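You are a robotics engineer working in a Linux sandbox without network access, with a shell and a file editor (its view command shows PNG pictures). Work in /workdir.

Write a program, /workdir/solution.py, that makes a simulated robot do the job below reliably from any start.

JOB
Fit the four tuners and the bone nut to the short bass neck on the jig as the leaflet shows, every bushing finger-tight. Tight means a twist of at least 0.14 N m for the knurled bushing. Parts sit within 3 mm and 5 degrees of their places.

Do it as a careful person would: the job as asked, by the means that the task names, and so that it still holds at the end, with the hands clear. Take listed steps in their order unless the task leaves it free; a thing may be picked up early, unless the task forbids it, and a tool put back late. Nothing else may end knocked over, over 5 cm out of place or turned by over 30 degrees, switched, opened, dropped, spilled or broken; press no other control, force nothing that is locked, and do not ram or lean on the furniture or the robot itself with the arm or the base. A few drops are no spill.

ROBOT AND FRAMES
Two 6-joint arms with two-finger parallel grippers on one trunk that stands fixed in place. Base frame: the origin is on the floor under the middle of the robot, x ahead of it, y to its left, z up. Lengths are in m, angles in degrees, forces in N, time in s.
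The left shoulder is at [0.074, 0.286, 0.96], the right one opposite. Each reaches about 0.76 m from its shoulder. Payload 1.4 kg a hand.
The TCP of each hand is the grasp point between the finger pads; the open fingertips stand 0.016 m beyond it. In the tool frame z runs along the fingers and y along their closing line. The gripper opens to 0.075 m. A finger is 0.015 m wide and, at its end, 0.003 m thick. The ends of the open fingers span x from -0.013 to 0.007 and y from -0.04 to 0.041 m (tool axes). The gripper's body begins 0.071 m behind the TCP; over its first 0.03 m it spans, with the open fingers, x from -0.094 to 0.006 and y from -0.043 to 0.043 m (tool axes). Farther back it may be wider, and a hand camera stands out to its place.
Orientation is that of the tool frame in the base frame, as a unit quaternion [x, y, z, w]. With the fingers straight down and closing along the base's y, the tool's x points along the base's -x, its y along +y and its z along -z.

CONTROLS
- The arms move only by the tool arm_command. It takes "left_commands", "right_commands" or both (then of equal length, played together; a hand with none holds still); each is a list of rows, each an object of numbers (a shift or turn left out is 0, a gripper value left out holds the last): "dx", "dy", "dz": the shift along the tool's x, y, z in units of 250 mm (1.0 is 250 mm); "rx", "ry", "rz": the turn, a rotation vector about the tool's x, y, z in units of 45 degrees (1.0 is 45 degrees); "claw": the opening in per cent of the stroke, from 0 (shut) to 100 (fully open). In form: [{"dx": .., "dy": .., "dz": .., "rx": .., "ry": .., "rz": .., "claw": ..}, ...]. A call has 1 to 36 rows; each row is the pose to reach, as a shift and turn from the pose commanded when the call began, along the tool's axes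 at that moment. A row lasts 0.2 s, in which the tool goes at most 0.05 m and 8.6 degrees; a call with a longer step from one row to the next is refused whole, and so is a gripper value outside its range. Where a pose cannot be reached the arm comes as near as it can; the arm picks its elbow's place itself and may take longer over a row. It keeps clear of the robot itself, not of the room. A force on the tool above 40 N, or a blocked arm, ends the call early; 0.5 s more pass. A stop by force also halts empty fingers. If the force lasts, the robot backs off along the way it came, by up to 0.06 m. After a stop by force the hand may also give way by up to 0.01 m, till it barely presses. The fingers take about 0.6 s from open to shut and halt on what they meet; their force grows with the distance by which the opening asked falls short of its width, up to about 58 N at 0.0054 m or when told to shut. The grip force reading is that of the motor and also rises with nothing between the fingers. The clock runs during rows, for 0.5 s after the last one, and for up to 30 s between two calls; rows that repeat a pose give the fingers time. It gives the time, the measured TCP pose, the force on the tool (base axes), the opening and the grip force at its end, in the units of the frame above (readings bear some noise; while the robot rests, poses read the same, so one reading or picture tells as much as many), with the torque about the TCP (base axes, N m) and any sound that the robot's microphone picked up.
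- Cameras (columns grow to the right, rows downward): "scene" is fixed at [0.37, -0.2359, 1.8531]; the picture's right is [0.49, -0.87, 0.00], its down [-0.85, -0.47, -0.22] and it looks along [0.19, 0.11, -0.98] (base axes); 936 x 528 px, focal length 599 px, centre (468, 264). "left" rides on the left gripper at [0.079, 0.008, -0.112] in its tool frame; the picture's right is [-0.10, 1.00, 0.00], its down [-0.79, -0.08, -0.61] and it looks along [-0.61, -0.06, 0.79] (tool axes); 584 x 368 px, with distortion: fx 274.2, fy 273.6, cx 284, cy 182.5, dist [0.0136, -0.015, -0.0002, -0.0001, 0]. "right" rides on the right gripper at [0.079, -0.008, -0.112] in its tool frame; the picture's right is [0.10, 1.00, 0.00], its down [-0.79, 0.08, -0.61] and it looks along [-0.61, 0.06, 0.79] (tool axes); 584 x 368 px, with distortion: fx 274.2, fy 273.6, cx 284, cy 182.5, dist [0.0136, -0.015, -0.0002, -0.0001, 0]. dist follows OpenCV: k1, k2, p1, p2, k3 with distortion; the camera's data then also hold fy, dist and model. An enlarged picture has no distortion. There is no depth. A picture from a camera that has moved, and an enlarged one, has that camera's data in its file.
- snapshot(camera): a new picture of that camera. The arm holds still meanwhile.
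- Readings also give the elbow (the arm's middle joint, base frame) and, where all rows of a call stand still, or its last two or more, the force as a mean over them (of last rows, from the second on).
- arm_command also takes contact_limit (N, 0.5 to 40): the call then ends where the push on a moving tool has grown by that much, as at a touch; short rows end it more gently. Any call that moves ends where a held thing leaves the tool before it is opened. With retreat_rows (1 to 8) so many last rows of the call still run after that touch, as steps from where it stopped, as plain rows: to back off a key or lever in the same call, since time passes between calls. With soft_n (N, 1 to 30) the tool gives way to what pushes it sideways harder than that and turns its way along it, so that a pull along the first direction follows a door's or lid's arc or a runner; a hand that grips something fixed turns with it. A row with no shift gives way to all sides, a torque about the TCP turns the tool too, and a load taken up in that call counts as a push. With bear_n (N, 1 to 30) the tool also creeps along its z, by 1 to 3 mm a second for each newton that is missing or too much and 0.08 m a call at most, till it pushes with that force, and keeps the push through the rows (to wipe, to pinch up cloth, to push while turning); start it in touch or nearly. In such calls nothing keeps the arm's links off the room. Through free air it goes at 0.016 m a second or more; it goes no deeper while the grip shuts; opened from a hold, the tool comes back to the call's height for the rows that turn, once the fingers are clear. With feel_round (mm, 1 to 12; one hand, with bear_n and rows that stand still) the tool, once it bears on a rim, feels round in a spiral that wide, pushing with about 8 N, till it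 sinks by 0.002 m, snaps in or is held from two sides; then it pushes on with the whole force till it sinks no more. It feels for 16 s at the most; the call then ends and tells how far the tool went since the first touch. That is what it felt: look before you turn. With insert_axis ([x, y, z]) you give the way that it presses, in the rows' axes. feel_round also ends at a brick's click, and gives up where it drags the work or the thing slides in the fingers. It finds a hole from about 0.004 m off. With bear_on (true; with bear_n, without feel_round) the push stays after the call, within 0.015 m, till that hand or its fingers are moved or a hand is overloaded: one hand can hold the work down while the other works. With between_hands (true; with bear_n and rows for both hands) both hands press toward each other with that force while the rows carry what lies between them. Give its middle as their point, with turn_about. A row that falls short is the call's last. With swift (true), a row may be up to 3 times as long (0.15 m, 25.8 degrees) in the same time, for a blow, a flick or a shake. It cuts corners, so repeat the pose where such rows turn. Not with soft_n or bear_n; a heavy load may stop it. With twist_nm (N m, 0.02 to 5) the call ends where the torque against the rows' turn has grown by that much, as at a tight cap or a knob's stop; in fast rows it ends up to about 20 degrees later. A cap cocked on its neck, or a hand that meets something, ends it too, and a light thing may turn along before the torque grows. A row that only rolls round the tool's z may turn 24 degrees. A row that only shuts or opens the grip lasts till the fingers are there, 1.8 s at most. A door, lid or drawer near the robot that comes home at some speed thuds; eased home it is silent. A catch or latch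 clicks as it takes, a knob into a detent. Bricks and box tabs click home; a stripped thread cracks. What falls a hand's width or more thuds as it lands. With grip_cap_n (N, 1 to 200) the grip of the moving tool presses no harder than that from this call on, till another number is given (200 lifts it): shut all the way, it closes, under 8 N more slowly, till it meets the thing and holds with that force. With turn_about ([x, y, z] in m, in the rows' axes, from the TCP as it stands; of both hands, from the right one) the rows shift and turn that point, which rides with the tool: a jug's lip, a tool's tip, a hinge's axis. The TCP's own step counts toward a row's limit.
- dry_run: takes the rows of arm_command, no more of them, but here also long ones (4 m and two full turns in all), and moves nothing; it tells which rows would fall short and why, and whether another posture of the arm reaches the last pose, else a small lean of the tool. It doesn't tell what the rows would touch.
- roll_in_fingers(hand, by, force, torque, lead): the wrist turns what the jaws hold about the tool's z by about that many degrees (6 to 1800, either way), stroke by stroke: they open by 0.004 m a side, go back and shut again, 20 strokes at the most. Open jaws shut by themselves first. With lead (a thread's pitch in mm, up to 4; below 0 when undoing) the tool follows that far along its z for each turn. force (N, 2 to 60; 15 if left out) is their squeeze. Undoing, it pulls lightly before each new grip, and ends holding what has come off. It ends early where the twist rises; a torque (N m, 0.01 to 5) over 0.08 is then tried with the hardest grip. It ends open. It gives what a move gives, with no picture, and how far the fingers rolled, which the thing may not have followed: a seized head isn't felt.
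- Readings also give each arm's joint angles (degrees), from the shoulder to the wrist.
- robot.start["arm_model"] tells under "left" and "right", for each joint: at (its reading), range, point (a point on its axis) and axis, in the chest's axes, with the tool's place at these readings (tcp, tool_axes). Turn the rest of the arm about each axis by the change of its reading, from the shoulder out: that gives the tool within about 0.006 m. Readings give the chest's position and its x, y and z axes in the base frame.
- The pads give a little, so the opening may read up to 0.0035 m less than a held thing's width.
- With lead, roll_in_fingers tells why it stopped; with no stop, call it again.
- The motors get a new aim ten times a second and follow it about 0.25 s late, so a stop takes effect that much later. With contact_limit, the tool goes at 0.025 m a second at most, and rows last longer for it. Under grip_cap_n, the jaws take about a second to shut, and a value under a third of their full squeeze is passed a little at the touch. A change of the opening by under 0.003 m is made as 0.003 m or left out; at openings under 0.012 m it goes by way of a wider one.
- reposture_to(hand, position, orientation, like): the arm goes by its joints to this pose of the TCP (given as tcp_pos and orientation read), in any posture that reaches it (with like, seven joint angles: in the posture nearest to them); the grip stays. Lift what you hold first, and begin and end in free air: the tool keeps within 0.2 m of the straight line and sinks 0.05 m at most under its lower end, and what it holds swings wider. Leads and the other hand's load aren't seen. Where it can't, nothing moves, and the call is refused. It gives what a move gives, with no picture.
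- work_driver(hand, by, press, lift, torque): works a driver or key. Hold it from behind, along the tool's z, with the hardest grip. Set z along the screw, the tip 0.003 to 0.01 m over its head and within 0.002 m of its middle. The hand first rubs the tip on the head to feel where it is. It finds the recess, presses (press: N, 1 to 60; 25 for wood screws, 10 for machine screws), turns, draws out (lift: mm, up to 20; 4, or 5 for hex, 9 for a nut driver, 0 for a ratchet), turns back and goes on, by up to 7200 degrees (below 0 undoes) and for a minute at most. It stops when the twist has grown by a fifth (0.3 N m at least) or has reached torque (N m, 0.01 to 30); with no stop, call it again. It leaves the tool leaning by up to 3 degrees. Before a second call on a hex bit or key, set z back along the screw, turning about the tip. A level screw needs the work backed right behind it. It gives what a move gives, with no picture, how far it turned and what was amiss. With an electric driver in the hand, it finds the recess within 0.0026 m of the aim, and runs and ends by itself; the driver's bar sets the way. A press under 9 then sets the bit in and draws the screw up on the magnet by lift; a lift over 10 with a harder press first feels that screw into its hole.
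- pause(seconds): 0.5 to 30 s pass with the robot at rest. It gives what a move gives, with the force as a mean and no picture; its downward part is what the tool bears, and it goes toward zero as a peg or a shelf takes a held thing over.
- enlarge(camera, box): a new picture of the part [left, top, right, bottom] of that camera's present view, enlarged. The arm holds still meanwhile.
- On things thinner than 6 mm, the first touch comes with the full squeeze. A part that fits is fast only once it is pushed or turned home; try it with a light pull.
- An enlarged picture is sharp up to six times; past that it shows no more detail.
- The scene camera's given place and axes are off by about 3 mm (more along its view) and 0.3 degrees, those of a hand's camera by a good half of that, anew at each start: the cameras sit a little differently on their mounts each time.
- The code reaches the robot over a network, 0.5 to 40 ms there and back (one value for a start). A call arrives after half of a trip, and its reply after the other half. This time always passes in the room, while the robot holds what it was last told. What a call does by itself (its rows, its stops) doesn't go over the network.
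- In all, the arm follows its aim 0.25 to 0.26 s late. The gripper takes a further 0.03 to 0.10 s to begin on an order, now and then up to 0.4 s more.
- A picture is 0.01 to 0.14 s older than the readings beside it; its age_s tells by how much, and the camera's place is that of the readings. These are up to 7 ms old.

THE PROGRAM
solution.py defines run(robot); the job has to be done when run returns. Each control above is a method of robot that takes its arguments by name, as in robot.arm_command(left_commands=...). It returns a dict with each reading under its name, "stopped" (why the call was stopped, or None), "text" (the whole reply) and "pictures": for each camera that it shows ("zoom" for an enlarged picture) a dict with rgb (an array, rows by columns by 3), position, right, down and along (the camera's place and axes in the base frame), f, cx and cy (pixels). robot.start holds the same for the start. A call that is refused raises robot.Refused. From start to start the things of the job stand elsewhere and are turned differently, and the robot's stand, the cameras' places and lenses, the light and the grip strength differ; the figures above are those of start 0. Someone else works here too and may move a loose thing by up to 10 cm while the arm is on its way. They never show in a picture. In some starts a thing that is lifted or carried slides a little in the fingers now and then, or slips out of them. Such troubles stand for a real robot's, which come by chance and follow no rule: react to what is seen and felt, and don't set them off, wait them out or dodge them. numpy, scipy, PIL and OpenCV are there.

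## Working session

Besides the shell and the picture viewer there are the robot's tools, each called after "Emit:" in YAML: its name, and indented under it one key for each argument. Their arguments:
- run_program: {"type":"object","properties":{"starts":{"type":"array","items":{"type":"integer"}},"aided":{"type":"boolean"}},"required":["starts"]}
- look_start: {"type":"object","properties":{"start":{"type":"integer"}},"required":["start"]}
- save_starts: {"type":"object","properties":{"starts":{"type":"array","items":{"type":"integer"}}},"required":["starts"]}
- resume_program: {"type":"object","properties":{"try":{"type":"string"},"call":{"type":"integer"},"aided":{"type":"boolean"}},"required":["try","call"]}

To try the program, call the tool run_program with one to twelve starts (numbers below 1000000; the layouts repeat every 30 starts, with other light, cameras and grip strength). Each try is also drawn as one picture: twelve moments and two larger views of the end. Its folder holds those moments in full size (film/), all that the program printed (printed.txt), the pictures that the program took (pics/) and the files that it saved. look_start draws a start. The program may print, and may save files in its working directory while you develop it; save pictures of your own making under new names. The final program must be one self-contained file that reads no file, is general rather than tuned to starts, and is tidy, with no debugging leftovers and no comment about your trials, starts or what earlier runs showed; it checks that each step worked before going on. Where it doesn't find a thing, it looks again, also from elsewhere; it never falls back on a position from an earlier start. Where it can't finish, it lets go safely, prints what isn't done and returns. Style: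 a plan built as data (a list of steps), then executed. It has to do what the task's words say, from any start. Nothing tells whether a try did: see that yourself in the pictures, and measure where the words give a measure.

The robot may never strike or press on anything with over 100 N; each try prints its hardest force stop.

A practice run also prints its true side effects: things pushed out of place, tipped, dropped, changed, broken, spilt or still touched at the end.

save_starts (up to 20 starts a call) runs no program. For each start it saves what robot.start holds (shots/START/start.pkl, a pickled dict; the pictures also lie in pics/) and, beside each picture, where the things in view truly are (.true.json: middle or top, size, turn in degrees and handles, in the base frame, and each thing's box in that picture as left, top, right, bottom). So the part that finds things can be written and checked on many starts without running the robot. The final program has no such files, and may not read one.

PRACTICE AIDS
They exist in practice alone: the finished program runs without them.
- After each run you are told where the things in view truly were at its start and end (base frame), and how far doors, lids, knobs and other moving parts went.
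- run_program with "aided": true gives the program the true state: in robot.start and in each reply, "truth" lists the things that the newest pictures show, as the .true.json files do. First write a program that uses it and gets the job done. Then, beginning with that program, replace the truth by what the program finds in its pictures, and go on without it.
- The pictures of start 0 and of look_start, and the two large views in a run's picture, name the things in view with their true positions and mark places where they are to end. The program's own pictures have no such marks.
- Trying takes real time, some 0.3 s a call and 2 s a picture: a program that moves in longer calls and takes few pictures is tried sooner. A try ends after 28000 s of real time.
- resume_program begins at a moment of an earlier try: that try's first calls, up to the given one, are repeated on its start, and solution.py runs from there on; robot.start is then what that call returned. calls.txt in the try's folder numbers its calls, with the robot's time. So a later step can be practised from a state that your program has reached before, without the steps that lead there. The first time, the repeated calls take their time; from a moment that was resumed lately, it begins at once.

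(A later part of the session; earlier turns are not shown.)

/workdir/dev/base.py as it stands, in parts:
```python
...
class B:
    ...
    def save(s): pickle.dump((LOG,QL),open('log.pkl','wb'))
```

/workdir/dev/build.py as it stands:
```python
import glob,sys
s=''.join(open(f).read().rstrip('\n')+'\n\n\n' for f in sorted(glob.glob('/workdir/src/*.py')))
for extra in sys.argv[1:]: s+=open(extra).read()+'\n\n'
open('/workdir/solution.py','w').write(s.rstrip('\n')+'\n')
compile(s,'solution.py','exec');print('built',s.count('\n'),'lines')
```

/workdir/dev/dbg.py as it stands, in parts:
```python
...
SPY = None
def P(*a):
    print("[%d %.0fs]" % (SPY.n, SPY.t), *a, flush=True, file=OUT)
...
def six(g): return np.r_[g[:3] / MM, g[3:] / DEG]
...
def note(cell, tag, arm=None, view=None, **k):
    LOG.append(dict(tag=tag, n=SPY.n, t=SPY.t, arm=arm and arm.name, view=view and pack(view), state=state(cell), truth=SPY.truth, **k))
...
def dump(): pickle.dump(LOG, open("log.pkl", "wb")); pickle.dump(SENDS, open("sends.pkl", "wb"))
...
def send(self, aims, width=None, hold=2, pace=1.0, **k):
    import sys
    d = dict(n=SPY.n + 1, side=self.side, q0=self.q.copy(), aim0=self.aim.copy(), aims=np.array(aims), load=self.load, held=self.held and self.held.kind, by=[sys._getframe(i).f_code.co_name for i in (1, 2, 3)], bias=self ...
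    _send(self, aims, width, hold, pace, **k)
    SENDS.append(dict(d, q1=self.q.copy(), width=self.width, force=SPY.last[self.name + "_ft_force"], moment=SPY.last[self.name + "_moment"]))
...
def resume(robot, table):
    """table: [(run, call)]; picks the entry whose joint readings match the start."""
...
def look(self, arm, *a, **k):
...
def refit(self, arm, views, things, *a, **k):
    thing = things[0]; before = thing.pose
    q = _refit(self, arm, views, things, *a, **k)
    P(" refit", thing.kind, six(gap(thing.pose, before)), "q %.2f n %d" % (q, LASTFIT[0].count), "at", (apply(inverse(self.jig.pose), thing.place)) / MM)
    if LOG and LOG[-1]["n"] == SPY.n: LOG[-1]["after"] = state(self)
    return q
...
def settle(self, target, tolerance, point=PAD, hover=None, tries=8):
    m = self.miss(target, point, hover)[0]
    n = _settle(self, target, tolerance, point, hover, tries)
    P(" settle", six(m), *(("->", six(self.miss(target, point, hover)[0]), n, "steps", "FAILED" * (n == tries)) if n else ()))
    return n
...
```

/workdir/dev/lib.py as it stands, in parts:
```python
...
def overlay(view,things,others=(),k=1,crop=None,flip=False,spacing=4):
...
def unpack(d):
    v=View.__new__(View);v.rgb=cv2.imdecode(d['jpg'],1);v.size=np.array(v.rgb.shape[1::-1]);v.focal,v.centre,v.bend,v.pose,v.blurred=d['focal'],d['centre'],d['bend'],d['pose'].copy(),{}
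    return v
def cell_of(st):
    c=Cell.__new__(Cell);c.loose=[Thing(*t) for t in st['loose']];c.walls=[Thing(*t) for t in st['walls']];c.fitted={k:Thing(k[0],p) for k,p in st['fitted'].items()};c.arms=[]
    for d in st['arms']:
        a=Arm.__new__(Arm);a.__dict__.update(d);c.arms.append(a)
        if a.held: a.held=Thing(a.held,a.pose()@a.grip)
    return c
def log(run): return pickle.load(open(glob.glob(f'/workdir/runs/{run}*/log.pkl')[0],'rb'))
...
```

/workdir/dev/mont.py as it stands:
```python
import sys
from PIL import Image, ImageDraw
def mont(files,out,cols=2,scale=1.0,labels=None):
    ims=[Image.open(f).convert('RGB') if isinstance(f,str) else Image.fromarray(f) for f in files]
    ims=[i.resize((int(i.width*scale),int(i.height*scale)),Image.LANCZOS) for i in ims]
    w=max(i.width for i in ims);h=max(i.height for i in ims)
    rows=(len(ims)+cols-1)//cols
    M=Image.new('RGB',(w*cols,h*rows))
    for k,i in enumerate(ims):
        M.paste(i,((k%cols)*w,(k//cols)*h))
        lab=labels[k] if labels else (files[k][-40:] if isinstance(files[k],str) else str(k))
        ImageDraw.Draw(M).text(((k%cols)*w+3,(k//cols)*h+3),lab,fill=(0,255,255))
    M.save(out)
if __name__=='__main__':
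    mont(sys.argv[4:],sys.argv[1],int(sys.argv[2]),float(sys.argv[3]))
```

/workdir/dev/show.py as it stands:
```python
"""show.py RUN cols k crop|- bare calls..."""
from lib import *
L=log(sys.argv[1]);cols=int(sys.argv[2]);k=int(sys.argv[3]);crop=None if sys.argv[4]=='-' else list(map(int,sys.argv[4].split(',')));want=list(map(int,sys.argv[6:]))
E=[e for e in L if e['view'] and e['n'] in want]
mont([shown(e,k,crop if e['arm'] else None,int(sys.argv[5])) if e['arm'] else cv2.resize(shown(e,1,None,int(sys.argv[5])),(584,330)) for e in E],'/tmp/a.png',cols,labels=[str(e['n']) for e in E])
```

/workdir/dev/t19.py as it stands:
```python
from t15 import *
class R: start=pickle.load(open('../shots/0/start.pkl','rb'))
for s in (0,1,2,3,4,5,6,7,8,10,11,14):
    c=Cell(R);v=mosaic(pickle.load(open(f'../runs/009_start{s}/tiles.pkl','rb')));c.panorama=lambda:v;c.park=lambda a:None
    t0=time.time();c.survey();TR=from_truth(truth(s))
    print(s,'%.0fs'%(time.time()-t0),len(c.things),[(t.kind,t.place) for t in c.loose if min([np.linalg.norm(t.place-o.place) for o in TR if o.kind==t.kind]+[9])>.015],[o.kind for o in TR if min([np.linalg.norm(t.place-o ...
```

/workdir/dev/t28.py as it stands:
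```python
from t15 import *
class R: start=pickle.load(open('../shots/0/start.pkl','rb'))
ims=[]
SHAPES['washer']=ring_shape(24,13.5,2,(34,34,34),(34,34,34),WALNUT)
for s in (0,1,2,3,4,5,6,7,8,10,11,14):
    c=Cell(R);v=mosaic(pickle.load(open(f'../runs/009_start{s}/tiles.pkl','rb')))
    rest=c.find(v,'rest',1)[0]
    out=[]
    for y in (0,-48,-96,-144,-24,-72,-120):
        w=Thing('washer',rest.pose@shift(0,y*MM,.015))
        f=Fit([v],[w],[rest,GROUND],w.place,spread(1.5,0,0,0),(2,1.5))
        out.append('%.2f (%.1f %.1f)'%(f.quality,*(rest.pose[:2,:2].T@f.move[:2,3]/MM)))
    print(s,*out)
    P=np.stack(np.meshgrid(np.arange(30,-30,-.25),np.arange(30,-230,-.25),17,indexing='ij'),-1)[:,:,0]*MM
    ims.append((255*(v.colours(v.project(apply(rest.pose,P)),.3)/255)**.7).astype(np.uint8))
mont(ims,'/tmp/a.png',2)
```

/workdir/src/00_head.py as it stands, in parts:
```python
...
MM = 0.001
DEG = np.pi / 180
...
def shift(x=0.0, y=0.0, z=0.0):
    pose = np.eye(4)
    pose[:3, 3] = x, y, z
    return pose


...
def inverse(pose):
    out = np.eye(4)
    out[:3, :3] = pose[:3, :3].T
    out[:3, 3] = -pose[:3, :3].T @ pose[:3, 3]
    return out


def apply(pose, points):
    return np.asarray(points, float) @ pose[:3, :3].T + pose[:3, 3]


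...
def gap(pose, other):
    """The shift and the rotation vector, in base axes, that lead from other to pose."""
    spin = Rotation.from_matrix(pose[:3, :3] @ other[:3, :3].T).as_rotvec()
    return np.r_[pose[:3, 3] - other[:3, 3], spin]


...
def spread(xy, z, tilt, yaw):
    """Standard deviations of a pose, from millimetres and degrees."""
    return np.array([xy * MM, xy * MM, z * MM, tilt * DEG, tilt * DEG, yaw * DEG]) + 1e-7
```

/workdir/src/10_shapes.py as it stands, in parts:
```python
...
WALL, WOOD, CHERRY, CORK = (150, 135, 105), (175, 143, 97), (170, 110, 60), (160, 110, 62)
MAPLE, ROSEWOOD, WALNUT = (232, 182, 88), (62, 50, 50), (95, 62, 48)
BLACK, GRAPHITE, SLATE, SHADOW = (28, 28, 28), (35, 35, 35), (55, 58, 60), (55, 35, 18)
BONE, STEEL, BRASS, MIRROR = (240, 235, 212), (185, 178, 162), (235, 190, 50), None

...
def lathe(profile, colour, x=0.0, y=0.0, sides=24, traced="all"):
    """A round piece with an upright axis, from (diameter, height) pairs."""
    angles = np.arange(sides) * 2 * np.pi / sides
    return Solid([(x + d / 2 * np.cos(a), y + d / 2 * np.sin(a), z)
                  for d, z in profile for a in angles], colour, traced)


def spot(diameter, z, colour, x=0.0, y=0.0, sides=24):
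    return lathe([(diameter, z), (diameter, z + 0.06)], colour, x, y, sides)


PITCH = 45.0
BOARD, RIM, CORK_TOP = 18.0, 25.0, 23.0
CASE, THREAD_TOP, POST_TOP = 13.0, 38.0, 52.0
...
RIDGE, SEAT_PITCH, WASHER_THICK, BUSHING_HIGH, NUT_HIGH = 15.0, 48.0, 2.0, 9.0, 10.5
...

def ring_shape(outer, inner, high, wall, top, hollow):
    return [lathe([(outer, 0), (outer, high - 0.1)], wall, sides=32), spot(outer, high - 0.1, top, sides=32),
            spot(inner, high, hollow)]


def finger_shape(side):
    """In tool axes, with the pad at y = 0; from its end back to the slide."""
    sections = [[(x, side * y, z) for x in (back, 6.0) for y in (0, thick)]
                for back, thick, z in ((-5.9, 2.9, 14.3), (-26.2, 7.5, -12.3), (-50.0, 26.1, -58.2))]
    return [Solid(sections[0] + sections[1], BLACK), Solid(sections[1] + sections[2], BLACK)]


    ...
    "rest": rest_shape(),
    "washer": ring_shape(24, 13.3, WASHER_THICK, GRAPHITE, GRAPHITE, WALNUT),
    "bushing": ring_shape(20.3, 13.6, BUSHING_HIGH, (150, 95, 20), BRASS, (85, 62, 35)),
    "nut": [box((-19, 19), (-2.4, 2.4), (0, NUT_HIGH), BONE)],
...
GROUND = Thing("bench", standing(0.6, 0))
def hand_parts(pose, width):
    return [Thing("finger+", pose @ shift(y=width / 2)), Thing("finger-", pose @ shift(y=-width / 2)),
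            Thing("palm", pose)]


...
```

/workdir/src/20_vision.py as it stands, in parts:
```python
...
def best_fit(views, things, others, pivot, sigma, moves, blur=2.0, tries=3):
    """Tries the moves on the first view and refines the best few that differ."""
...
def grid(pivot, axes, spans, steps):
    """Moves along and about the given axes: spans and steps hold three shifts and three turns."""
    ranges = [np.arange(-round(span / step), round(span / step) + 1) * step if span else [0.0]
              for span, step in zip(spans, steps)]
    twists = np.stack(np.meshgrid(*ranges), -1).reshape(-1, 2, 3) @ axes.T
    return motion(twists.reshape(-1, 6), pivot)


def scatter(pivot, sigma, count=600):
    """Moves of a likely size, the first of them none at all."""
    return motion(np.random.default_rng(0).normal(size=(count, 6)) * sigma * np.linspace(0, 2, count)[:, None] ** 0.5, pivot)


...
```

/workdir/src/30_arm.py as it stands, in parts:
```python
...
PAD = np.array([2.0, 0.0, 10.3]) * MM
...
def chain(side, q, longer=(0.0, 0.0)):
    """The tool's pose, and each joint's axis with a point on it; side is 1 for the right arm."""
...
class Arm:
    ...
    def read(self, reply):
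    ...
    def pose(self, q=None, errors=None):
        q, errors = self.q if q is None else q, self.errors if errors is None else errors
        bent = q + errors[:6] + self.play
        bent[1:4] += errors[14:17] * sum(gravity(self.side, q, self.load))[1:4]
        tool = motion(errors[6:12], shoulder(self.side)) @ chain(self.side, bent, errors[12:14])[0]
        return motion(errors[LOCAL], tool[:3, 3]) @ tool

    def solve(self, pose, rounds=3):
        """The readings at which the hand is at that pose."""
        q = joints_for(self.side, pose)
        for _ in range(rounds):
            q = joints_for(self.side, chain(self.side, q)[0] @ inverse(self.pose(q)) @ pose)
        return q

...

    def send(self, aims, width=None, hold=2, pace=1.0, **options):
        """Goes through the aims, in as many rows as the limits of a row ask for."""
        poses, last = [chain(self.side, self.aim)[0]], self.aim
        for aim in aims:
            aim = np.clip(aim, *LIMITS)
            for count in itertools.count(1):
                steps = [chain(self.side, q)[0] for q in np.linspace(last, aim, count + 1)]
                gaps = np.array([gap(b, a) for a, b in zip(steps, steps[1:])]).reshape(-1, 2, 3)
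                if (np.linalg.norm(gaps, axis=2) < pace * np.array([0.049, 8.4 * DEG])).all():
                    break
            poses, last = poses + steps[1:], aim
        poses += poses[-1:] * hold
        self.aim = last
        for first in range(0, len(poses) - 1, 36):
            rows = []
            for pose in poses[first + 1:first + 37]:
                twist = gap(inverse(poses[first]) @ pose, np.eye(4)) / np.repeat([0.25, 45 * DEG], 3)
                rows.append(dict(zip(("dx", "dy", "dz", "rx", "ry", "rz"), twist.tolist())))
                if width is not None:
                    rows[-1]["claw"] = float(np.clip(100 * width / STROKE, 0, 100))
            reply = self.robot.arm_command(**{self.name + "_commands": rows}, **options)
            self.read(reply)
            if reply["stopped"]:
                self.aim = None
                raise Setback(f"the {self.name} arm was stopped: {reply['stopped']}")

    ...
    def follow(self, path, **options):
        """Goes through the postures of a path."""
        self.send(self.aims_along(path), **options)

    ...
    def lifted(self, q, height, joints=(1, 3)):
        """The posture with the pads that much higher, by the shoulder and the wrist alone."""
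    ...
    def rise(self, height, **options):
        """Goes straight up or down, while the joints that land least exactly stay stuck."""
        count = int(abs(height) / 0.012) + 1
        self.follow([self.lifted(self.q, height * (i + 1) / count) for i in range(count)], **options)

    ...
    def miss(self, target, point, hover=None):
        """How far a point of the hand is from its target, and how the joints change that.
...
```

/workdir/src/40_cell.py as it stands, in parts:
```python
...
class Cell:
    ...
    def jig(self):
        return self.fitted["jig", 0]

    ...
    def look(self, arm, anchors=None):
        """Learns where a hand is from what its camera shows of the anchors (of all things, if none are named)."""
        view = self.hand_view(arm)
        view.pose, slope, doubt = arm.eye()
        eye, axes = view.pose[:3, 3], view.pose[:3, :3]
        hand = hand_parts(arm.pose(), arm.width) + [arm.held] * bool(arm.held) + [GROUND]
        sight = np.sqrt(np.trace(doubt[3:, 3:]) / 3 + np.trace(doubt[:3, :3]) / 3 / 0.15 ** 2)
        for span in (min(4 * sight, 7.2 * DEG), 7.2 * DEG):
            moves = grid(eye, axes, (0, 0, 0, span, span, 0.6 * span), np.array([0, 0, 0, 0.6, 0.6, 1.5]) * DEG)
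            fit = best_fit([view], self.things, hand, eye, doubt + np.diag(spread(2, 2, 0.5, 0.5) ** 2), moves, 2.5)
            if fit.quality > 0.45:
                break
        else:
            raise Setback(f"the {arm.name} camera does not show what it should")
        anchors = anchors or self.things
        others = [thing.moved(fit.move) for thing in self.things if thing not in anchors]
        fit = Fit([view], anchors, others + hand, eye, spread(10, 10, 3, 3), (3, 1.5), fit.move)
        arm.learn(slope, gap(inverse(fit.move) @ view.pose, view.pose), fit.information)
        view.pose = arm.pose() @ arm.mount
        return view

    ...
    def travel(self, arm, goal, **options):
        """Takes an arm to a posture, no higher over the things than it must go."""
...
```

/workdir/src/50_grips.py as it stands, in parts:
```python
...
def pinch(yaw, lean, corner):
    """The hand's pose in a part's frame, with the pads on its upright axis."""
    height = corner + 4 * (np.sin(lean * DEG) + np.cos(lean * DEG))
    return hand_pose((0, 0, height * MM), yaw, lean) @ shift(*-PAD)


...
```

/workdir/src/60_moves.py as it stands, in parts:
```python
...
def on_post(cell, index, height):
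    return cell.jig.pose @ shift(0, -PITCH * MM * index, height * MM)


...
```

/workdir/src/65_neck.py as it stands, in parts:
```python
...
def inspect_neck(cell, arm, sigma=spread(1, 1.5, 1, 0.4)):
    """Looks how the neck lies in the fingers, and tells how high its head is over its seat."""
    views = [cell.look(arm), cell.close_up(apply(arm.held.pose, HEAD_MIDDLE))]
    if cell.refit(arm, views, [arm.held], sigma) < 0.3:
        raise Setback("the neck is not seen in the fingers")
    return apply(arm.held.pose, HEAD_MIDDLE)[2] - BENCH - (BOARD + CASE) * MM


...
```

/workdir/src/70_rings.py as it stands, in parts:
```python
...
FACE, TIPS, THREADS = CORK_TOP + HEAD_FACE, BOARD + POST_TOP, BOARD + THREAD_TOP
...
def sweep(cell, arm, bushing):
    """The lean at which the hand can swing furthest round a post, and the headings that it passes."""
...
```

```bash
cd /workdir; grep -v "look\|refit neck" runs/018_start1/log.txt | sed 's/  */ /g; s/\[ /[/g' | cut -c1-170 | head -120
```

```text
[174 0s] resumed 012_start1 173 off 0.79
[174 0s] LEG neck left y -300 cant 20 lean -25 roll 2 width 44.2 cost 1.2 cpu 3.4
[178 242s] settle [-3.7 1.2 -2.4 -0.4 0.7 0.1] -> [-0.4 0.7 -1.4 -0.6 -0.2 0.1] 1 steps 
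[185 249s] settle [-2.6 1. -4.9 -0.5 0.6 0. ] -> [-0.9 0.7 -0.6 -0.6 0.3 -0.2] 5 steps 
[186 251s] fingers 0.0 -> 45.0 52 N
[189 253s] head [-107.4 89.5 1.1 -0.5 0.1 -2.1] w 45.0 F [0.4, -1.1, -5.1] lag [0.1 -2.9 -1. -1.3 -0.2 -0.3]
[192 256s] head [-103.9 90.4 60.7 -0.3 -0.8 -1.9] w 45.0 F [0.0, 0.8, -5.0] lag [0.2 -2.9 -1.7 -1.4 0.6 -0.2]
[195 260s] head [3.5 1.2 66. 0.8 -3.4 0.3] w 45.0 F [-7.3, 2.2, -3.7] lag [0.4 -0. -1.9 -1.6 0.7 0.2]
[198 264s] settle [2.4 -3.1 -17. -0.6 -1.4 -0.3] -> [-0.6 -0.1 -1.5 0.6 -0.6 -0.2] 3 steps 
[200 264s] head [4.1 -2.4 49.9 -0.1 -2.8 0.1] w 45.0 F [-0.6, -0.7, -4.9] lag [0.1 -1.9 -1.5 -1.1 -0.8 -0.4]
[203 268s] settle [-1.4 1.6 -0.9 0.7 -0.3 -0.1] -> [0.5 0.4 -1.9 0.2 -1. 0. ] 3 steps 
[205 268s] head [2.9 -0.7 50.2 0.7 -2.3 -0. ] w 45.0 F [-2.6, 0.7, -3.7] lag [0.1 -1.9 -1. -2.2 0.8 -0.4]
[205 268s] settle [-0.1 -0.1 -1.2 -0. -0.9 0. ]
[206 270s] press [-3.7 1.3 -24.4 0.7 2. -0.2] of 24.2 F [-6.3, 1.4, -4.2] part [661.3 410.1 52.7]
[208 270s] head [-1.1 0.6 29.5 1.5 -0.3 -0.2] w 45.0 F [-6.3, 1.4, -4.2] lag [0.1 -0.4 -0.9 -2.5 0. -0.2]
[210 270s] head [-1.2 0.6 29.9 1.3 -0.3 -0.2] w 45.0 F [-6.3, 1.4, -4.2] lag [0.1 -0.4 -0.9 -2.5 0. -0.2]
[213 274s] head [0.6 -0.2 -0.1 -0. 0.3 -0. ] w 45.0 F [-5.5, 2.2, -2.5] lag [-0.1 -0.2 -0.2 -3.6 -0.3 -0.9]
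[215 278s] fingers 58.2 -> 57.7 0 N
[217 280s] STEP washer 0
[217 280s] LEG washer left 435,115 y-54 l36 -> 658,410 y-12 l36 tilt 0.0 last cost 1.1 cpu 1.2
[219 284s] refit rest [-0.2 -0.2 -0. -0. 0. 0.2] q 0.72 n 324 at [-224.7 -298.3 0. ]
[220 286s] settle [-2. -3. 2.4 -0.2 -0.6 0.1] -> [-1.2 -0.5 2.5 -0. -0.8 -0. ] 1 steps 
[222 287s] refit rest [-0.2 0. -0. -0. 0. 0.2] q 0.66 n 219 at [-224.9 -298.3 -0. ]
[223 289s] settle [-0.4 -0.6 -4.2 0. -0.7 0.1] -> [0.1 -0.4 0.1 0. -1. 0.2] 1 steps 
[224 292s] fingers 17.0 -> 22.9 19 N
[227 297s] refit washer [-0. -0. -0.3 0. 0.1 -0. ] q 0.64 n 48 at [1.9 6.8 95.6]
[230 301s] settle [3.6 -5.4 -19.6 0.1 -1. -0.6] -> [0.1 -0.5 -1.4 1.2 0.2 1.4] 3 steps 
[231 301s] refit washer [-0. -0. -0. 0. -0. -0.] q 0.63 n 48 at [2. 0.7 77. ]
[231 301s] settle [-0.1 -0.3 -1. 1.2 0.2 1.3]
[232 303s] press [-2.5 -0.4 -13.5 -0.3 1.2 0. ] of 13.0 F [-2.5, 0.0, 0.9] part [661.2 409.4 63.4]
[233 303s] refit washer [0. 0. 0. 0.1 0.1 0. ] q 0.65 n 39 at [-0.8 0.1 63.8]
[236 307s] settle [2.8 0.4 -3.8 1.5 -1.1 1.3] -> [0.1 0.2 -6.8 1.7 -1. 0.9] 3 steps FAILED
[237 310s] press [-2.8 -0.4 -14.1 -0.3 1.1 0. ] of 16.8 F [-0.6, 0.9, 1.5] part [661.5 409.2 52.7]
[238 310s] refit washer [-0. -0.1 -0.1 -0. 0.1 -0. ] q 0.61 n 39 at [-0.1 -0.4 53.2]
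[240 312s] fingers 36.0 -> 35.9 0 N
[242 314s] refit washer [0. -0. 0.8 0. 0. 0. ] q 0.75 n 30 at [0. -0. 45.8]
[242 314s] STEP washer 1
[242 314s] LEG washer left 435,66 y-47 l32 -> 658,365 y-6 l32 tilt 0.0 last cost 1.0 cpu 1.4
[244 319s] refit rest [-0.1 0.3 -0. -0. 0. 0.1] q 0.75 n 290 at [-225. -298. -0.]
[245 321s] settle [-4.1 5.5 -7.6 1. 0.8 1. ] -> [0.9 0.1 0.1 -0.3 -0.8 0.3] 1 steps 
[247 323s] refit rest [0.4 0. -0. -0. 0. -0. ] q 0.74 n 317 at [-224.6 -297.9 -0. ]
[248 325s] settle [0.7 1.2 -2.5 -0.2 -0.6 0.2] -> [-0.8 1. 0.9 -0.5 -0.3 -0. ] 1 steps 
[249 328s] fingers 17.0 -> 22.6 19 N
[252 332s] refit washer [0. -0.1 0.1 0.1 0.1 0. ] q 0.58 n 50 at [6.2 -40.4 96.3]
[255 337s] settle [-0.5 -3.8 -20.3 0.1 -0.9 -0.7] -> [0.5 -0.6 -0.5 1. -1.1 0.4] 3 steps 
[256 337s] refit washer [-0. -0.1 -0.1 0. 0.1 -0. ] q 0.58 n 50 at [1.6 -44.5 76.1]
[256 337s] settle [0.2 -0.2 -0.1 1. -1.1 0.3]
[257 340s] press [-1.9 -0.5 -17.3 -0.2 1.2 -0. ] of 12.1 F [-5.4, -0.7, 0.6] part [661.5 364.1 58.8]
[258 340s] refit washer [0. -0. 0.1 0. 0.1 -0. ] q 0.63 n 39 at [-0.5 -45.1 59.1]
[261 344s] settle [1.3 0.2 0.9 1.2 -2.2 0.3] -> [-2.1 -0.1 0.9 0.9 -2. 0.7] 3 steps FAILED
[262 346s] press [-0.4 -0.1 -5.2 -0. 0.3 -0. ] of 9.1 F [-3.1, -0.8, 0.7] part [664.4 364.3 53.9]
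[263 346s] refit washer [0. -0. -0. -0. 0. -0.] q 0.54 n 32 at [1.9 -44.6 54.2]
[265 349s] fingers 36.0 -> 35.6 0 N
[267 351s] refit washer [-0. -0. -0.7 0. 0. 0. ] q 0.81 n 33 at [-0. -45. 44.3]
[267 351s] STEP washer 2
[267 351s] LEG washer left 436,18 y-47 l32 -> 658,320 y-18 l32 tilt 0.0 last cost 1.0 cpu 1.4
[269 356s] refit rest [0.7 0.5 -0. 0. -0. -0.1] q 0.76 n 245 at [-223.9 -297.4 -0. ]
[271 359s] settle [3.1 6.9 -2.8 0.6 0.4 0.5] -> [-1.2 2.1 -2.8 0.2 0.9 0.1] 2 steps 
[273 361s] refit rest [0.1 -0.7 -0. 0. -0. -0.3] q 0.71 n 269 at [-223.8 -298.1 -0. ]
[277 366s] settle [-4.3 2.7 -6.5 0.5 1.4 -0.2] -> [-0.3 -0.6 -0.7 -0.4 0.3 -0.1] 4 steps 
[278 369s] fingers 17.0 -> 22.6 19 N
[281 374s] refit washer [-0.1 -0.1 -0.5 -0. -0. 0. ] q 0.66 n 47 at [5.1 -84.3 97. ]
[282 375s] settle [0.8 -5.3 -21. 0.1 -0.3 -0.7] -> [-0.3 -0.8 2.3 0.7 0.3 1.9] 1 steps 
[283 375s] refit washer [-0. -0.1 -0. 0. 0. 0. ] q 0.66 n 47 at [1.6 -89.2 73.2]
[283 375s] settle [-0.5 -0.8 2.8 0.8 0.3 1.9]
[284 378s] press [1.2 0.1 -6.3 0. -0.1 0. ] of 9.2 F [0.5, 0.3, 1.8] part [664.8 320.1 66.9]
[285 378s] refit washer [-0. -0. -0. 0. -0. 0.] q 0.59 n 40 at [2.9 -89.1 66.7]
[287 379s] refit washer [0. -0. 0. 0. 0. 0.] q 0.65 n 47 at [3.8 -89.2 71.8]
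[294 387s] settle [-3.1 -0.7 4.2 0.8 0.9 2. ] -> [-0.3 -0.1 -0.6 1.1 0.2 1.6] 7 steps 
[295 387s] refit washer [0. 0. -0. 0. -0. -0.] q 0.64 n 47 at [2.2 -90.6 76.6]
[295 387s] settle [-0.3 0.7 -0.6 1. 0.2 1.7]
[296 390s] press [-2.6 -0.1 -19.4 -0.1 1.6 0. ] of 12.6 F [-5.3, -0.3, 0.4] part [661.2 318.5 57.1]
[297 390s] refit washer [-0. -0. 0.1 0. 0.1 0. ] q 0.53 n 37 at [-0.6 -91.3 57.2]
[300 394s] settle [0.9 1.3 2.8 1.1 -0.9 1.7] -> [-1.2 -0.5 1.1 1.4 -0.8 -1.3] 3 steps FAILED
[301 396s] press [-0.4 0.1 -4.3 -0. 0.3 0. ] of 8.9 F [-2.1, -0.1, 0.0] part [663.5 319.8 54.6]
[302 396s] refit washer [-0. -0.1 0.1 -0. 0.1 0. ] q 0.50 n 29 at [1.7 -89.9 54.7]
[304 399s] fingers 36.0 -> 35.6 0 N
[306 401s] refit washer [-0. -0. 0.2 0. 0. -0. ] q 0.82 n 27 at [-0. -90. 45.2]
[306 401s] STEP washer 3
[306 401s] LEG washer left 437,-30 y-48 l32 -> 658,275 y-18 l32 tilt 0.0 last cost 1.0 cpu 1.3
[308 405s] refit rest [-0.1 1.2 -0. 0. -0. 0.2] q 0.79 n 186 at [-223.8 -296.9 -0. ]
[309 407s] settle [4. 8.3 -1.8 0. 0.4 0.8] -> [-0.5 1.6 -1.5 0.1 -0. 0.1] 1 steps 
[311 409s] refit rest [0.1 -0.1 -0. 0. 0. -0.2] q 0.71 n 247 at [-223.8 -297. -0. ]
[313 412s] settle [-3.1 2.3 -6.9 0.4 0.4 -0.1] -> [-0.9 0.8 -0.9 -0.1 -0.2 -0.1] 2 steps 
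[314 415s] fingers 17.0 -> 22.6 20 N
[317 419s] refit washer [-0. -0.1 -0. 0.1 0.1 -0. ] q 0.63 n 48 at [3.7 -124.7 97.5]
[323 426s] settle [2.3 -10.2 -21.5 0.1 -1.1 -0.6] -> [-0.4 -0.1 2.1 0.6 0.1 1.7] 6 steps 
[324 426s] refit washer [-0. -0. -0. 0. 0.1 -0. ] q 0.64 n 49 at [1.6 -136.2 73.7]
[325 428s] settle [-0.4 1.2 2.3 0.7 -0.1 1.7] -> [-0.2 -0.2 1.5 0.6 -0.3 0.4] 1 steps 
[326 428s] refit washer [-0. -0. -0. -0. 0.1 -0. ] q 0.67 n 49 at [1.4 -135.3 74. ]
[326 428s] settle [-0.1 0.3 2. 0.7 -0.4 0.4]
[327 431s] press [-2.3 -0.7 -11.2 -0. 1. -0.1] of 10.0 F [-3.0, 0.1, 0.7] part [660.9 273.2 62.8]
[328 431s] refit washer [0.1 0.1 0.3 0. 0.2 -0. ] q 0.61 n 42 at [-0.9 -135.8 63. ]
[331 435s] settle [2.8 0.8 -3. 0.7 -2. 0.6] -> [-0.2 0. 0.7 0.7 -1.5 -0.4] 3 steps FAILED
[332 437s] press [-1.7 -0.1 -9.4 0. 0.9 -0. ] of 9.3 F [-4.0, -0.3, 0.1] part [661.2 274. 49.9]
[333 437s] refit washer [0.1 -0.1 0.7 0. 0.1 0. ] q 0.54 n 24 at [-0.7 -135. 50.7]
[335 440s] fingers 36.0 -> 35.6 0 N
[337 441s] refit washer [-0. -0. 0.3 0. 0. -0. ] q 0.69 n 36 at [-0. -135. 45.3]
[337 441s] STEP bushing 0
[337 441s] LEG bushing left 501,-103 y0 l36 -> 658,409 y0 l36 tilt 0.0 last cost 1.1 cpu 1.2
[339 447s] refit bushing [0.4 0.6 0. -0. -0. 0. ] q 0.62 n 80 at [-155.8 -511.1 0. ]
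[340 448s] settle [6.9 4.4 7. -0.5 -0.6 1.2] -> [0. 1.3 -3. 0.4 0. 0.3] 1 steps 
[342 450s] refit bushing [-0.6 -0.4 -0. -0. -0. 0. ] q 0.55 n 85 at [-156.4 -511.6 0. ]
[344 453s] settle [-0.6 -0.2 -4.2 0.3 -0.2 0.2] -> [0.7 0.2 0.2 0.2 -0.4 0.2] 2 steps 
[345 456s] fingers 13.3 -> 20.0 18 N
[348 462s] refit bushing [-0. -0.3 -0.3 -0.1 -0.3 0. ] q 0.79 n 80 at [-1.8 4.2 90.2]
[352 467s] settle [6.3 -3.2 -14.2 -0. -1.1 -0.9] -> [-0.2 0.2 1.6 1.1 0.6 0.8] 4 steps 
[353 467s] refit bushing [0. -0. -0. -0. -0. -0.] q 0.81 n 81 at [1.5 -0.9 74.4]
[354 468s] settle [-0.1 1.2 1.6 1.2 0.5 0.8] -> [-0.3 0.5 1.4 0.4 0.5 1.8] 1 steps 
[355 468s] refit bushing [0. -0. -0. -0.1 0. 0. ] q 0.81 n 81 at [1.6 -0.4 74.5]
[355 468s] settle [-0.2 0.7 1.5 0.5 0.4 1.8]
[356 471s] press [-2.3 -0.7 -10.6 -0.2 1. -0. ] of 10.5 F [-2.2, -1.1, 0.2] part [660.9 408. 63.8]
[357 471s] refit bushing [0. 0. 0. 0. 0. -0.] q 0.77 n 79 at [-0.9 -1.1 64.3]
[360 474s] settle [3. 1.6 -4.3 0.9 -1. 1.8] -> [-0.3 -0. -2.2 0.1 -0.5 2.7] 3 steps FAILED
[361 476s] press [-1.3 -0.1 -5.1 -0.1 0.5 0. ] of 9.2 F [-1.2, 0.5, -0.1] part [662.3 409.4 57.1]
[362 476s] refit bushing [0. 0. 0. 0. 0. 0.] q 0.66 n 65 at [0.3 0.1 57.2]
[364 480s] fingers 34.0 -> 34.1 0 N
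[366 481s] refit bushing [-0. -0. -3. 0. -0. -0.] q 0.64 n 83 at [-0. -0. 53.]
[366 481s] sweep (np.float64(52.0), [np.int64(66), np.int64(60), np.int64(54), np.int64(48), np.int64(42), np.int64(36), np.int64(30), np.int64(24), np.int64(18), np.int6
[366 481s] END
```

```bash
cd /workdir; python - <<'EOF'
p='src/30_arm.py'; s=open(p).read()
s=s.replace('''        poses, last = [chain(self.side, self.aim)[0]], self.aim
''','''        poses, last = [chain(self.side, self.aim)[0]] * (1 + wait), self.aim
''').replace("def send(self, aims, width=None, hold=2, pace=1.0, **options):","def send(self, aims, width=None, hold=2, pace=1.0, wait=0, **options):")
open(p,'w').write(s)
EOF
cat > dev/e6.py <<'EOF'
def run(robot):
    cell = resume(robot, [("018_start1", 366)])
    try:
        arm, b = cell.arms[0], cell.fitted["bushing", 0]
        lean, yaws = sweep(cell, arm, b)
        P(lean, yaws[0], yaws[-1])
        def hand(yaw): return b.pose @ pinch(yaw, lean, 2.0)
        anchors = [t for t in cell.fitted.values() if t is not b]
        cell.travel(arm, arm.lifted(arm.solve(hand(yaws[0])), 0.03), width=0.034)
        cell.look(arm, anchors)
        arm.settle(arm.pose(arm.lifted(arm.solve(hand(yaws[0])), 0.03)), spread(2.5, 10, 2, 3))
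        arm.rise(apply(hand(yaws[0]), PAD)[2] + 0.002 - apply(arm.pose(), PAD)[2])
        for k in range(30):
            view = cell.look(arm, anchors)
            cell.refit(arm, [view], [b], spread(0.2, 1, 0.3, 0))
            arm.settle(hand(yaws[0]), spread(2.5, 2, 2, 4))
            path = [arm.solve(hand(y)) for y in yaws[1:]]
            arm.follow(path, width=0.0133, wait=2, pace=0.8, grip_cap_n=20)
            L = SPY.last
            P("STROKE", k, "w %.1f" % (arm.width / MM), "miss", six(arm.miss(hand(yaws[-1]), PAD)[0]), "lag", arm.aim - arm.q, "F", L["left_ft_force"], "M", L["left_moment"])
            arm.follow(path[-2::-1] + [arm.solve(hand(yaws[0]))], width=0.034, wait=2)
            note(cell, "step")
        P("END")
    except Exception:
        traceback.print_exc()
    dump()
EOF
python dev/build.py dev/dbg.py dev/e6.py
```

```text
built 1630 lines
```

Emit:
resume_program:
  try: "018_start1"
  call: 366

```text
start 1: the program ran to its end; ended at 485 s after 3 calls; force stops 0; side effects: none; picture: runs/019_start1/film.png
truly, at the start (base frame, m): short bass neck middle [0.529, 0.241, 0.754], turned -92.0 degrees; bone nut middle [0.488, -0.161, 0.745], turned 88.0 degrees; bass tuner middle [0.425, 0.506, 0.766], turned 176.0 degrees; washer middle [0.435, 0.116, 0.756], turned -90.0 degrees; bass tuner middle [0.426, 0.393, 0.766], turned -111.0 degrees; washer middle [0.436, 0.068, 0.756], turned -90.0 degrees; bass tuner middle [0.42, 0.318, 0.766], turned -69.0 degrees; washer middle [0.436, 0.02, 0.756], turned -90.0 degrees; bass tuner middle [0.416, 0.21, 0.766], turned 90.0 degrees; washer middle [0.436, -0.028, 0.756], turned -90.0 degrees; knurled bushing middle [0.407, -0.254, 0.744], turned 35.0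 degrees; knurled bushing middle [0.504, -0.098, 0.744], turned -122.0 degrees; knurled bushing middle [0.375, -0.091, 0.744], turned 75.0 degrees; knurled bushing middle [0.642, -0.244, 0.744], turned 43.0 degrees; washer rest middle [0.436, 0.016, 0.747], turned -90.0 degrees; valve middle [0.518, -0.445, 0.793], turned -90.0 degrees
truly, at the end (base frame, m): short bass neck middle [0.643, 0.151, 0.779], turned -90.0 degrees; bone nut middle [0.488, -0.161, 0.745], turned 88.0 degrees; washer middle [0.66, 0.415, 0.787], turned -49.0 degrees; bass tuner middle [0.68, 0.415, 0.784], turned -89.0 degrees; washer middle [0.66, 0.37, 0.787], turned -48.0 degrees; bass tuner middle [0.68, 0.37, 0.784], turned -89.0 degrees; bass tuner middle [0.68, 0.325, 0.784], turned -90.0 degrees; knurled bushing middle [0.407, -0.254, 0.744], turned 35.0 degrees; knurled bushing middle [0.66, 0.415, 0.798], turned -125.0 degrees; knurled bushing middle [0.375, -0.091, 0.744], turned 75.0 degrees; knurled bushing middle [0.642, -0.244, 0.744], turned 43.0 degrees; tuner leaflet middle [0.86, 0.233, 0.873], turned -86.0 degrees
Traceback (most recent call last):
  File "solution.py", line 1612, in run
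    cell.look(arm, anchors)
    ~~~~~~~~~^^^^^^^^^^^^^^
  File "solution.py", line 1547, in look
    view = _look(self, arm, *a, **k)
  File "solution.py", line 997, in look
    raise Setback(f"the {arm.name} camera does not show what it should")
<run_path>.Setback: the left camera does not show what it should
```

```bash
cd /workdir; cat runs/019_start1/log.txt; cd dev; python show.py 019 1 2 - 0 369
```

```text
[367 0s] resumed 018_start1 366 off 0.20
[367 0s] 52.0 66 -48
[369 485s] look l [ 0.4 -0.5  0.5 -0.  -0.2 -0.1] q 0.42 n 315 cpu 1.1
```

View /tmp/a.png

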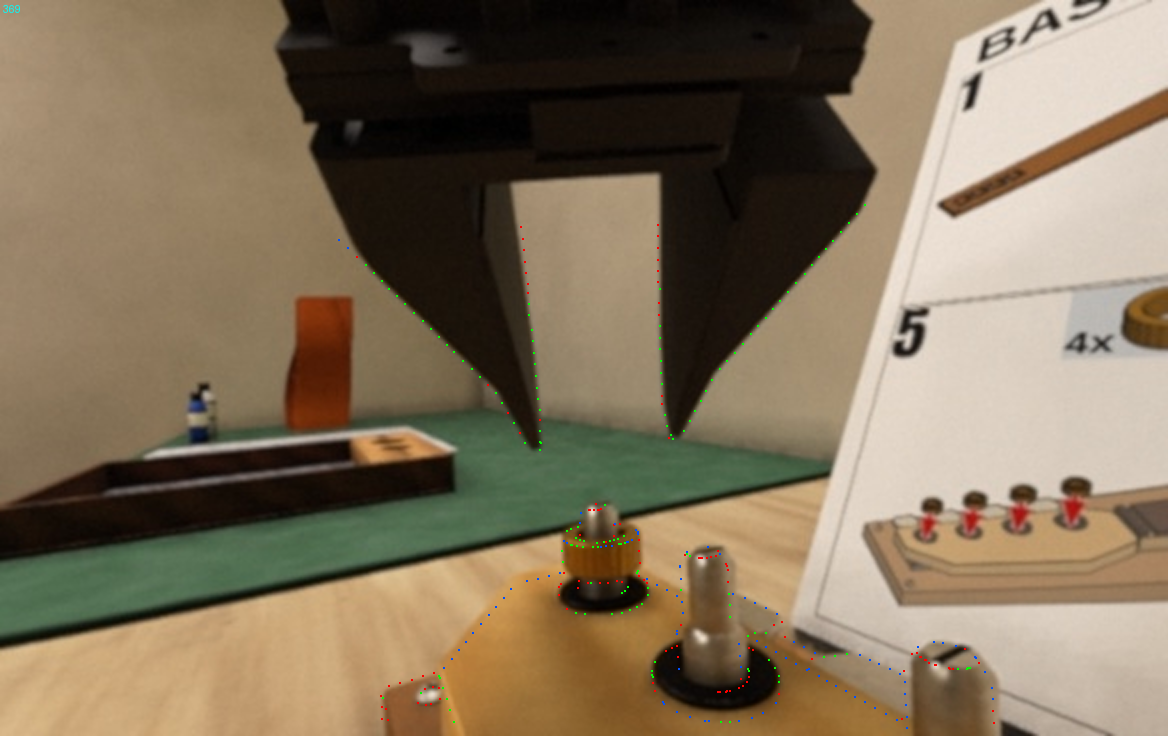

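```bash
cd /workdir; sed -i 's/^BOARD, RIM, CORK_TOP = 18.0, 25.0, 23.0/BOARD, RIM, CORK_TOP = 18.0, 25.0, 24.0/' src/10_shapes.py
sed -i 's/^OVER_TIPS, OVER_THREADS = .*/OVER_TIPS, OVER_THREADS = ((BOARD + top - CORK_TOP - HEAD_BACK) * MM for top in (POST_TOP, THREAD_TOP))/; s/- BENCH - (BOARD + CASE) \* MM/- BENCH - (CORK_TOP + HEAD_BACK) * MM/' src/65_neck.py
cd dev; cat > t29.py <<'EOF'
from lib import *
e=[e for e in log('019') if e['view']][0]
c=cell_of(e['state']);a=c.arms[0];v=unpack(e['view'])
for k,t in c.fitted.items(): print(k,gap(t.pose,c.jig.pose)[:3]/MM,gap(t.pose,c.jig.pose)[3:]/DEG)
c.fitted['neck',0].pose=c.jig.pose@shift(z=.024)
for i in range(4): c.fitted['washer',i].pose=on_post(c,i,FACE);c.fitted['tuner',i].pose=on_post(c,i,BOARD)
c.fitted['bushing',0].pose=on_post(c,0,53.5)
v.pose,sl,doubt=a.eye();print(np.sqrt(np.diag(doubt))/spread(1,1,1,1))
eye=v.pose[:3,3];hand=hand_parts(a.pose(),a.width)+[GROUND]
for name,moves in (('rot',grid(eye,v.pose[:3,:3],(0,0,0,.03,.03,.02),np.array([0,0,0,.6,.6,1.5])*DEG)),('sc',scatter(c.fitted['bushing',0].place,spread(2,2,.7,.7),2000))):
    f=best_fit([v],c.things,hand,eye,doubt+np.diag(spread(2,2,.5,.5)**2),moves,2.5)
    print(name,f.quality,f.count,gap(f.move@a.pose(),a.pose())/spread(1,1,1,1));print([(t.kind,int(n),round(s/n,2)) for t,s,n in zip(c.things,*f.shares) if n])
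v.pose=inverse(f.move)@v.pose
Image.fromarray(overlay(v,c.things,hand,4,[60,0,420,140],True,3)).save('/tmp/a.png')
EOF
python t29.py
```

```text
('jig', 0) [0. 0. 0.] [0. 0. 0.]
('tuner', 0) [-0.61  0.06 17.37] [ 0.09 -0.29  0.4 ]
('tuner', 1) [ -0.62 -44.59  17.41] [-0.09 -0.24  0.09]
('tuner', 2) [ -0.53 -90.14  17.58] [ 0.1  -0.32  0.09]
('tuner', 3) [  -0.32 -135.3    17.47] [ 0.14 -0.21  0.39]
('neck', 0) [ 0.86 -0.47 21.38] [-0.4   0.17 -0.16]
('washer', 0) [ 0.   -0.02 45.84] [0.03 0.   0.  ]
('washer', 1) [  0.01 -45.01  44.3 ] [0.03 0.01 0.  ]
('washer', 2) [  0.02 -90.02  45.18] [ 0.02  0.   -0.  ]
('washer', 3) [   0.03 -135.03   45.31] [ 0.03  0.01 -0.  ]
('bushing', 0) [-0.01 -0.01 52.95] [ 0.01 -0.02 -0.  ]
[0.89 0.83 0.91 0.17 0.18 0.17]
rot 0.5584666992908179 321 [ 0.28 -0.5  -0.37  0.08 -0.08 -0.12]
[('jig', 23, np.float64(0.6)), ('tuner', 28, np.float64(0.54)), ('tuner', 52, np.float64(0.6)), ('tuner', 43, np.float64(0.74)), ('neck', 52, np.float64(0.31)), ('washer', 24, np.float64(0.62)), ('washer', 42, np.float64(0.6)), ('bushing', 57, np.float64(0.54))]
sc 0.5661056392049139 319 [ 0.27 -0.5  -0.37  0.07 -0.09 -0.11]
[('jig', 23, np.float64(0.61)), ('tuner', 28, np.float64(0.54)), ('tuner', 51, np.float64(0.61)), ('tuner', 43, np.float64(0.74)), ('neck', 52, np.float64(0.32)), ('washer', 24, np.float64(0.65)), ('washer', 42, np.float64(0.6)), ('bushing', 56, np.float64(0.55))]
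```

View /tmp/a.png

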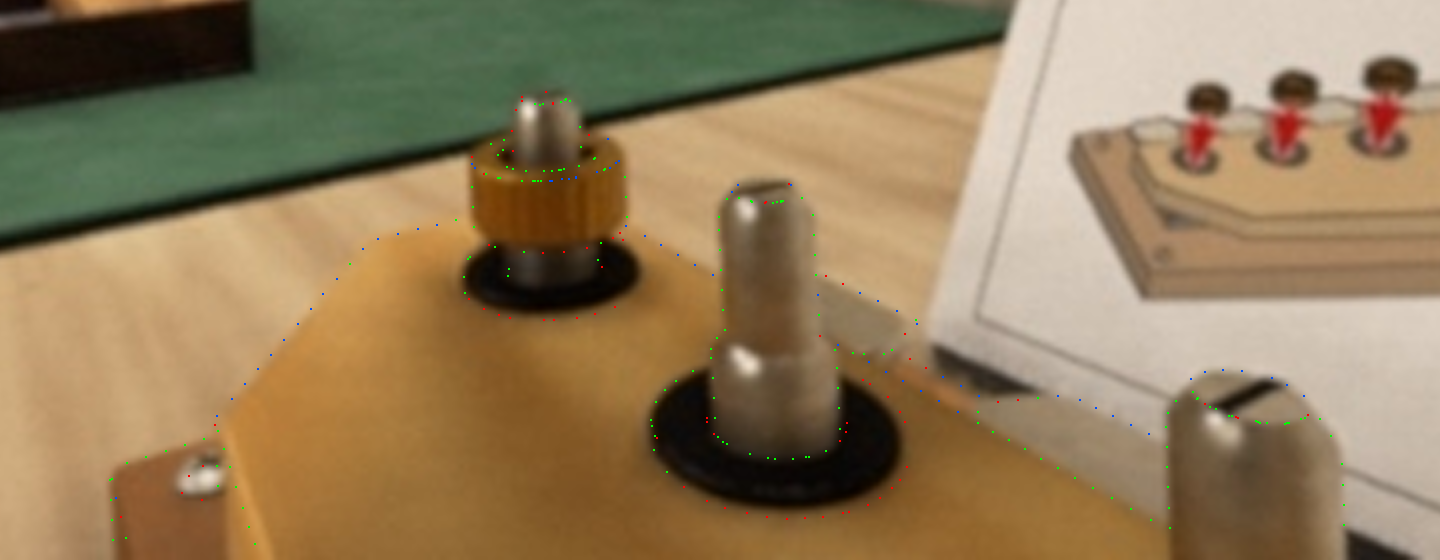

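```bash
cd /workdir; python - <<'EOF'
p='src/10_shapes.py'; s=open(p).read()
s=s.replace('''    return [lathe([(outer, 0), (outer, high - 0.1)], wall, sides=32), spot(outer, high - 0.1, top, sides=32),
            spot(inner, high, hollow)]''','''    return [lathe([(outer - 1.6, 0), (outer, 0.8), (outer, high - 0.6), (outer - 1, high - 0.1)], wall, sides=32),
            spot(outer - 1, high - 0.1, top, sides=32), spot(inner, high, hollow)]''')
s=s.replace("(232, 182, 88)","(212, 160, 66)")
open(p,'w').write(s)
p='src/40_cell.py'; s=open(p).read()
s=s.replace("fit.quality > 0.45","fit.quality > 0.38")
open(p,'w').write(s)
EOF
cd dev; python t29.py | tail -2; python t19.py; cat replay.py
```

```text
sc 0.6122252157728663 320 [ 0.22 -0.54 -0.29  0.09 -0.08 -0.1 ]
[('jig', 22, np.float64(0.59)), ('tuner', 30, np.float64(0.52)), ('tuner', 53, np.float64(0.62)), ('tuner', 45, np.float64(0.7)), ('neck', 56, np.float64(0.36)), ('washer', 18, np.float64(0.83)), ('washer', 45, np.float64(0.81)), ('bushing', 51, np.float64(0.63))]
0 8s 16 [] []
1 8s 16 [] []
2 7s 16 [] []
3 7s 16 [] []
4 7s 16 [] []
5 7s 16 [] []
6 7s 16 [] []
7 7s 16 [] []
8 7s 16 [] []
10 7s 16 [] []
11 7s 15 [] ['washer']
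14 7s 16 [] []
from lib import *
def replay(run,verbose=True,noise=None):
    L=log(run);c=cell_of(L[0]['state']);out=[]
    last=[];init=Fit.__init__
    def fi(s,*a,**k): init(s,*a,**k);last[:]=[s]
    Fit.__init__=fi
    for e in L:
        if e['tag']!='look': continue
        i=e['arm']=='right';a=c.arms[i];o=cell_of(e['state']);d=o.arms[i]
        c.loose,c.fitted=o.loose,o.fitted
        a.q,a.play,a.width,a.mount,a.load,a.grip,a.held=d.q,d.play,d.width,d.mount,d.load,d.grip,d.held
        c.hand_view=lambda arm:unpack(e['view']);b=a.pose();t0=time.time()
        try: c.look(a)
        except Setback as x: print(x)
        g=gap(a.pose(),b);out.append(last[0].quality)
        if verbose: print(e['n'],e['arm'][0],np.r_[g[:3]/MM,g[3:]/DEG].round(1),'q %.2f n %d %.1fs'%(last[0].quality,last[0].count,time.time()-t0))
    Fit.__init__=init
    return out
if __name__=='__main__': replay(sys.argv[1])
```

```bash
cd /workdir; python - <<'EOF'
p='src/10_shapes.py'; s=open(p).read()
a=s.index('def ring_shape'); b=s.index('def finger_shape')
s=s[:a]+'''def ring_shape(outer, high, colour):
    return [lathe([(outer - 1.6, 0), (outer, 0.8), (outer, high - 0.6), (outer - 1, high - 0.1)], colour, sides=32)]


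'''+s[b:]
s=s.replace('''ring_shape(24, 13.3, WASHER_THICK, GRAPHITE, GRAPHITE, WALNUT),''','''ring_shape(24, WASHER_THICK, GRAPHITE) + [spot(13.3, WASHER_THICK, WALNUT)],''')
s=s.replace('''ring_shape(20.3, 13.6, BUSHING_HIGH, (150, 95, 20), BRASS, (85, 62, 35)),''','''ring_shape(20.3, BUSHING_HIGH, BRONZE) + [spot(19.8, BUSHING_HIGH - 0.1, BRASS),
                                                         spot(13.6, BUSHING_HIGH, (85, 62, 35))],''')
s=s.replace("BONE, STEEL, BRASS, MIRROR = (240, 235, 212), (185, 178, 162), (235, 190, 50), None","BONE, STEEL, BRASS, BRONZE, MIRROR = (240, 235, 212), (185, 178, 162), (235, 190, 50), (150, 95, 20), None")
open(p,'w').write(s)
EOF
cd dev; sed -i '/^SHAPES/d' t28.py; python t28.py | sed 's/([^)]*)//g'; python t29.py | tail -2; python t19.py
```

```text
0 0.67  0.63  0.62  0.68  0.05  0.04  0.08 
1 0.56  0.52  0.51  0.53  0.10  0.12  0.08 
2 0.68  0.63  0.65  0.57  0.11  0.08  0.12 
3 0.59  0.56  0.64  0.57  0.15  0.13  0.14 
4 0.50  0.49  0.54  0.50  0.08  0.09  0.09 
5 0.72  0.72  0.71  0.72  0.07  0.06  0.05 
6 0.65  0.65  0.66  0.65  0.09  0.10  0.09 
7 0.54  0.51  0.55  0.56  0.10  0.10  0.09 
8 0.64  0.61  0.61  0.58  0.11  0.05  0.11 
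10 0.69  0.72  0.70  0.76  0.15  0.13  0.13 
11 0.44  0.45  0.51  0.53  0.14  0.09  0.12 
14 0.62  0.58  0.61  0.65  0.10  0.09  0.11 
sc 0.6113367116134614 338 [ 0.19 -0.55 -0.24  0.13 -0.12 -0.1 ]
[('jig', 23, np.float64(0.56)), ('tuner', 31, np.float64(0.56)), ('tuner', 53, np.float64(0.59)), ('tuner', 48, np.float64(0.67)), ('neck', 61, np.float64(0.39)), ('washer', 21, np.float64(0.87)), ('washer', 47, np.float64(0.84)), ('bushing', 54, np.float64(0.58))]
0 8s 16 [] []
1 7s 16 [] []
2 8s 16 [] []
3 7s 16 [] []
4 7s 16 [] []
5 7s 16 [] []
6 7s 16 [] []
7 7s 16 [] []
8 7s 16 [] []
10 7s 16 [] []
11 7s 16 [] []
14 7s 16 [] []
```

```bash
cd /workdir; python - <<'EOF'
p='dev/e6.py'; s=open(p).read()
s=s.replace('''        lean, yaws = sweep''','''        cell.fitted["neck", 0].pose = cell.jig.pose @ shift(z=.024); b.pose = on_post(cell, 0, 53.5)
        for i in range(4): cell.fitted["washer", i].pose = on_post(cell, i, FACE); cell.fitted["tuner", i].pose = on_post(cell, i, BOARD)
        lean, yaws = sweep''')
open(p,'w').write(s)
EOF
python dev/build.py dev/dbg.py dev/e6.py
```

```text
built 1632 lines
```

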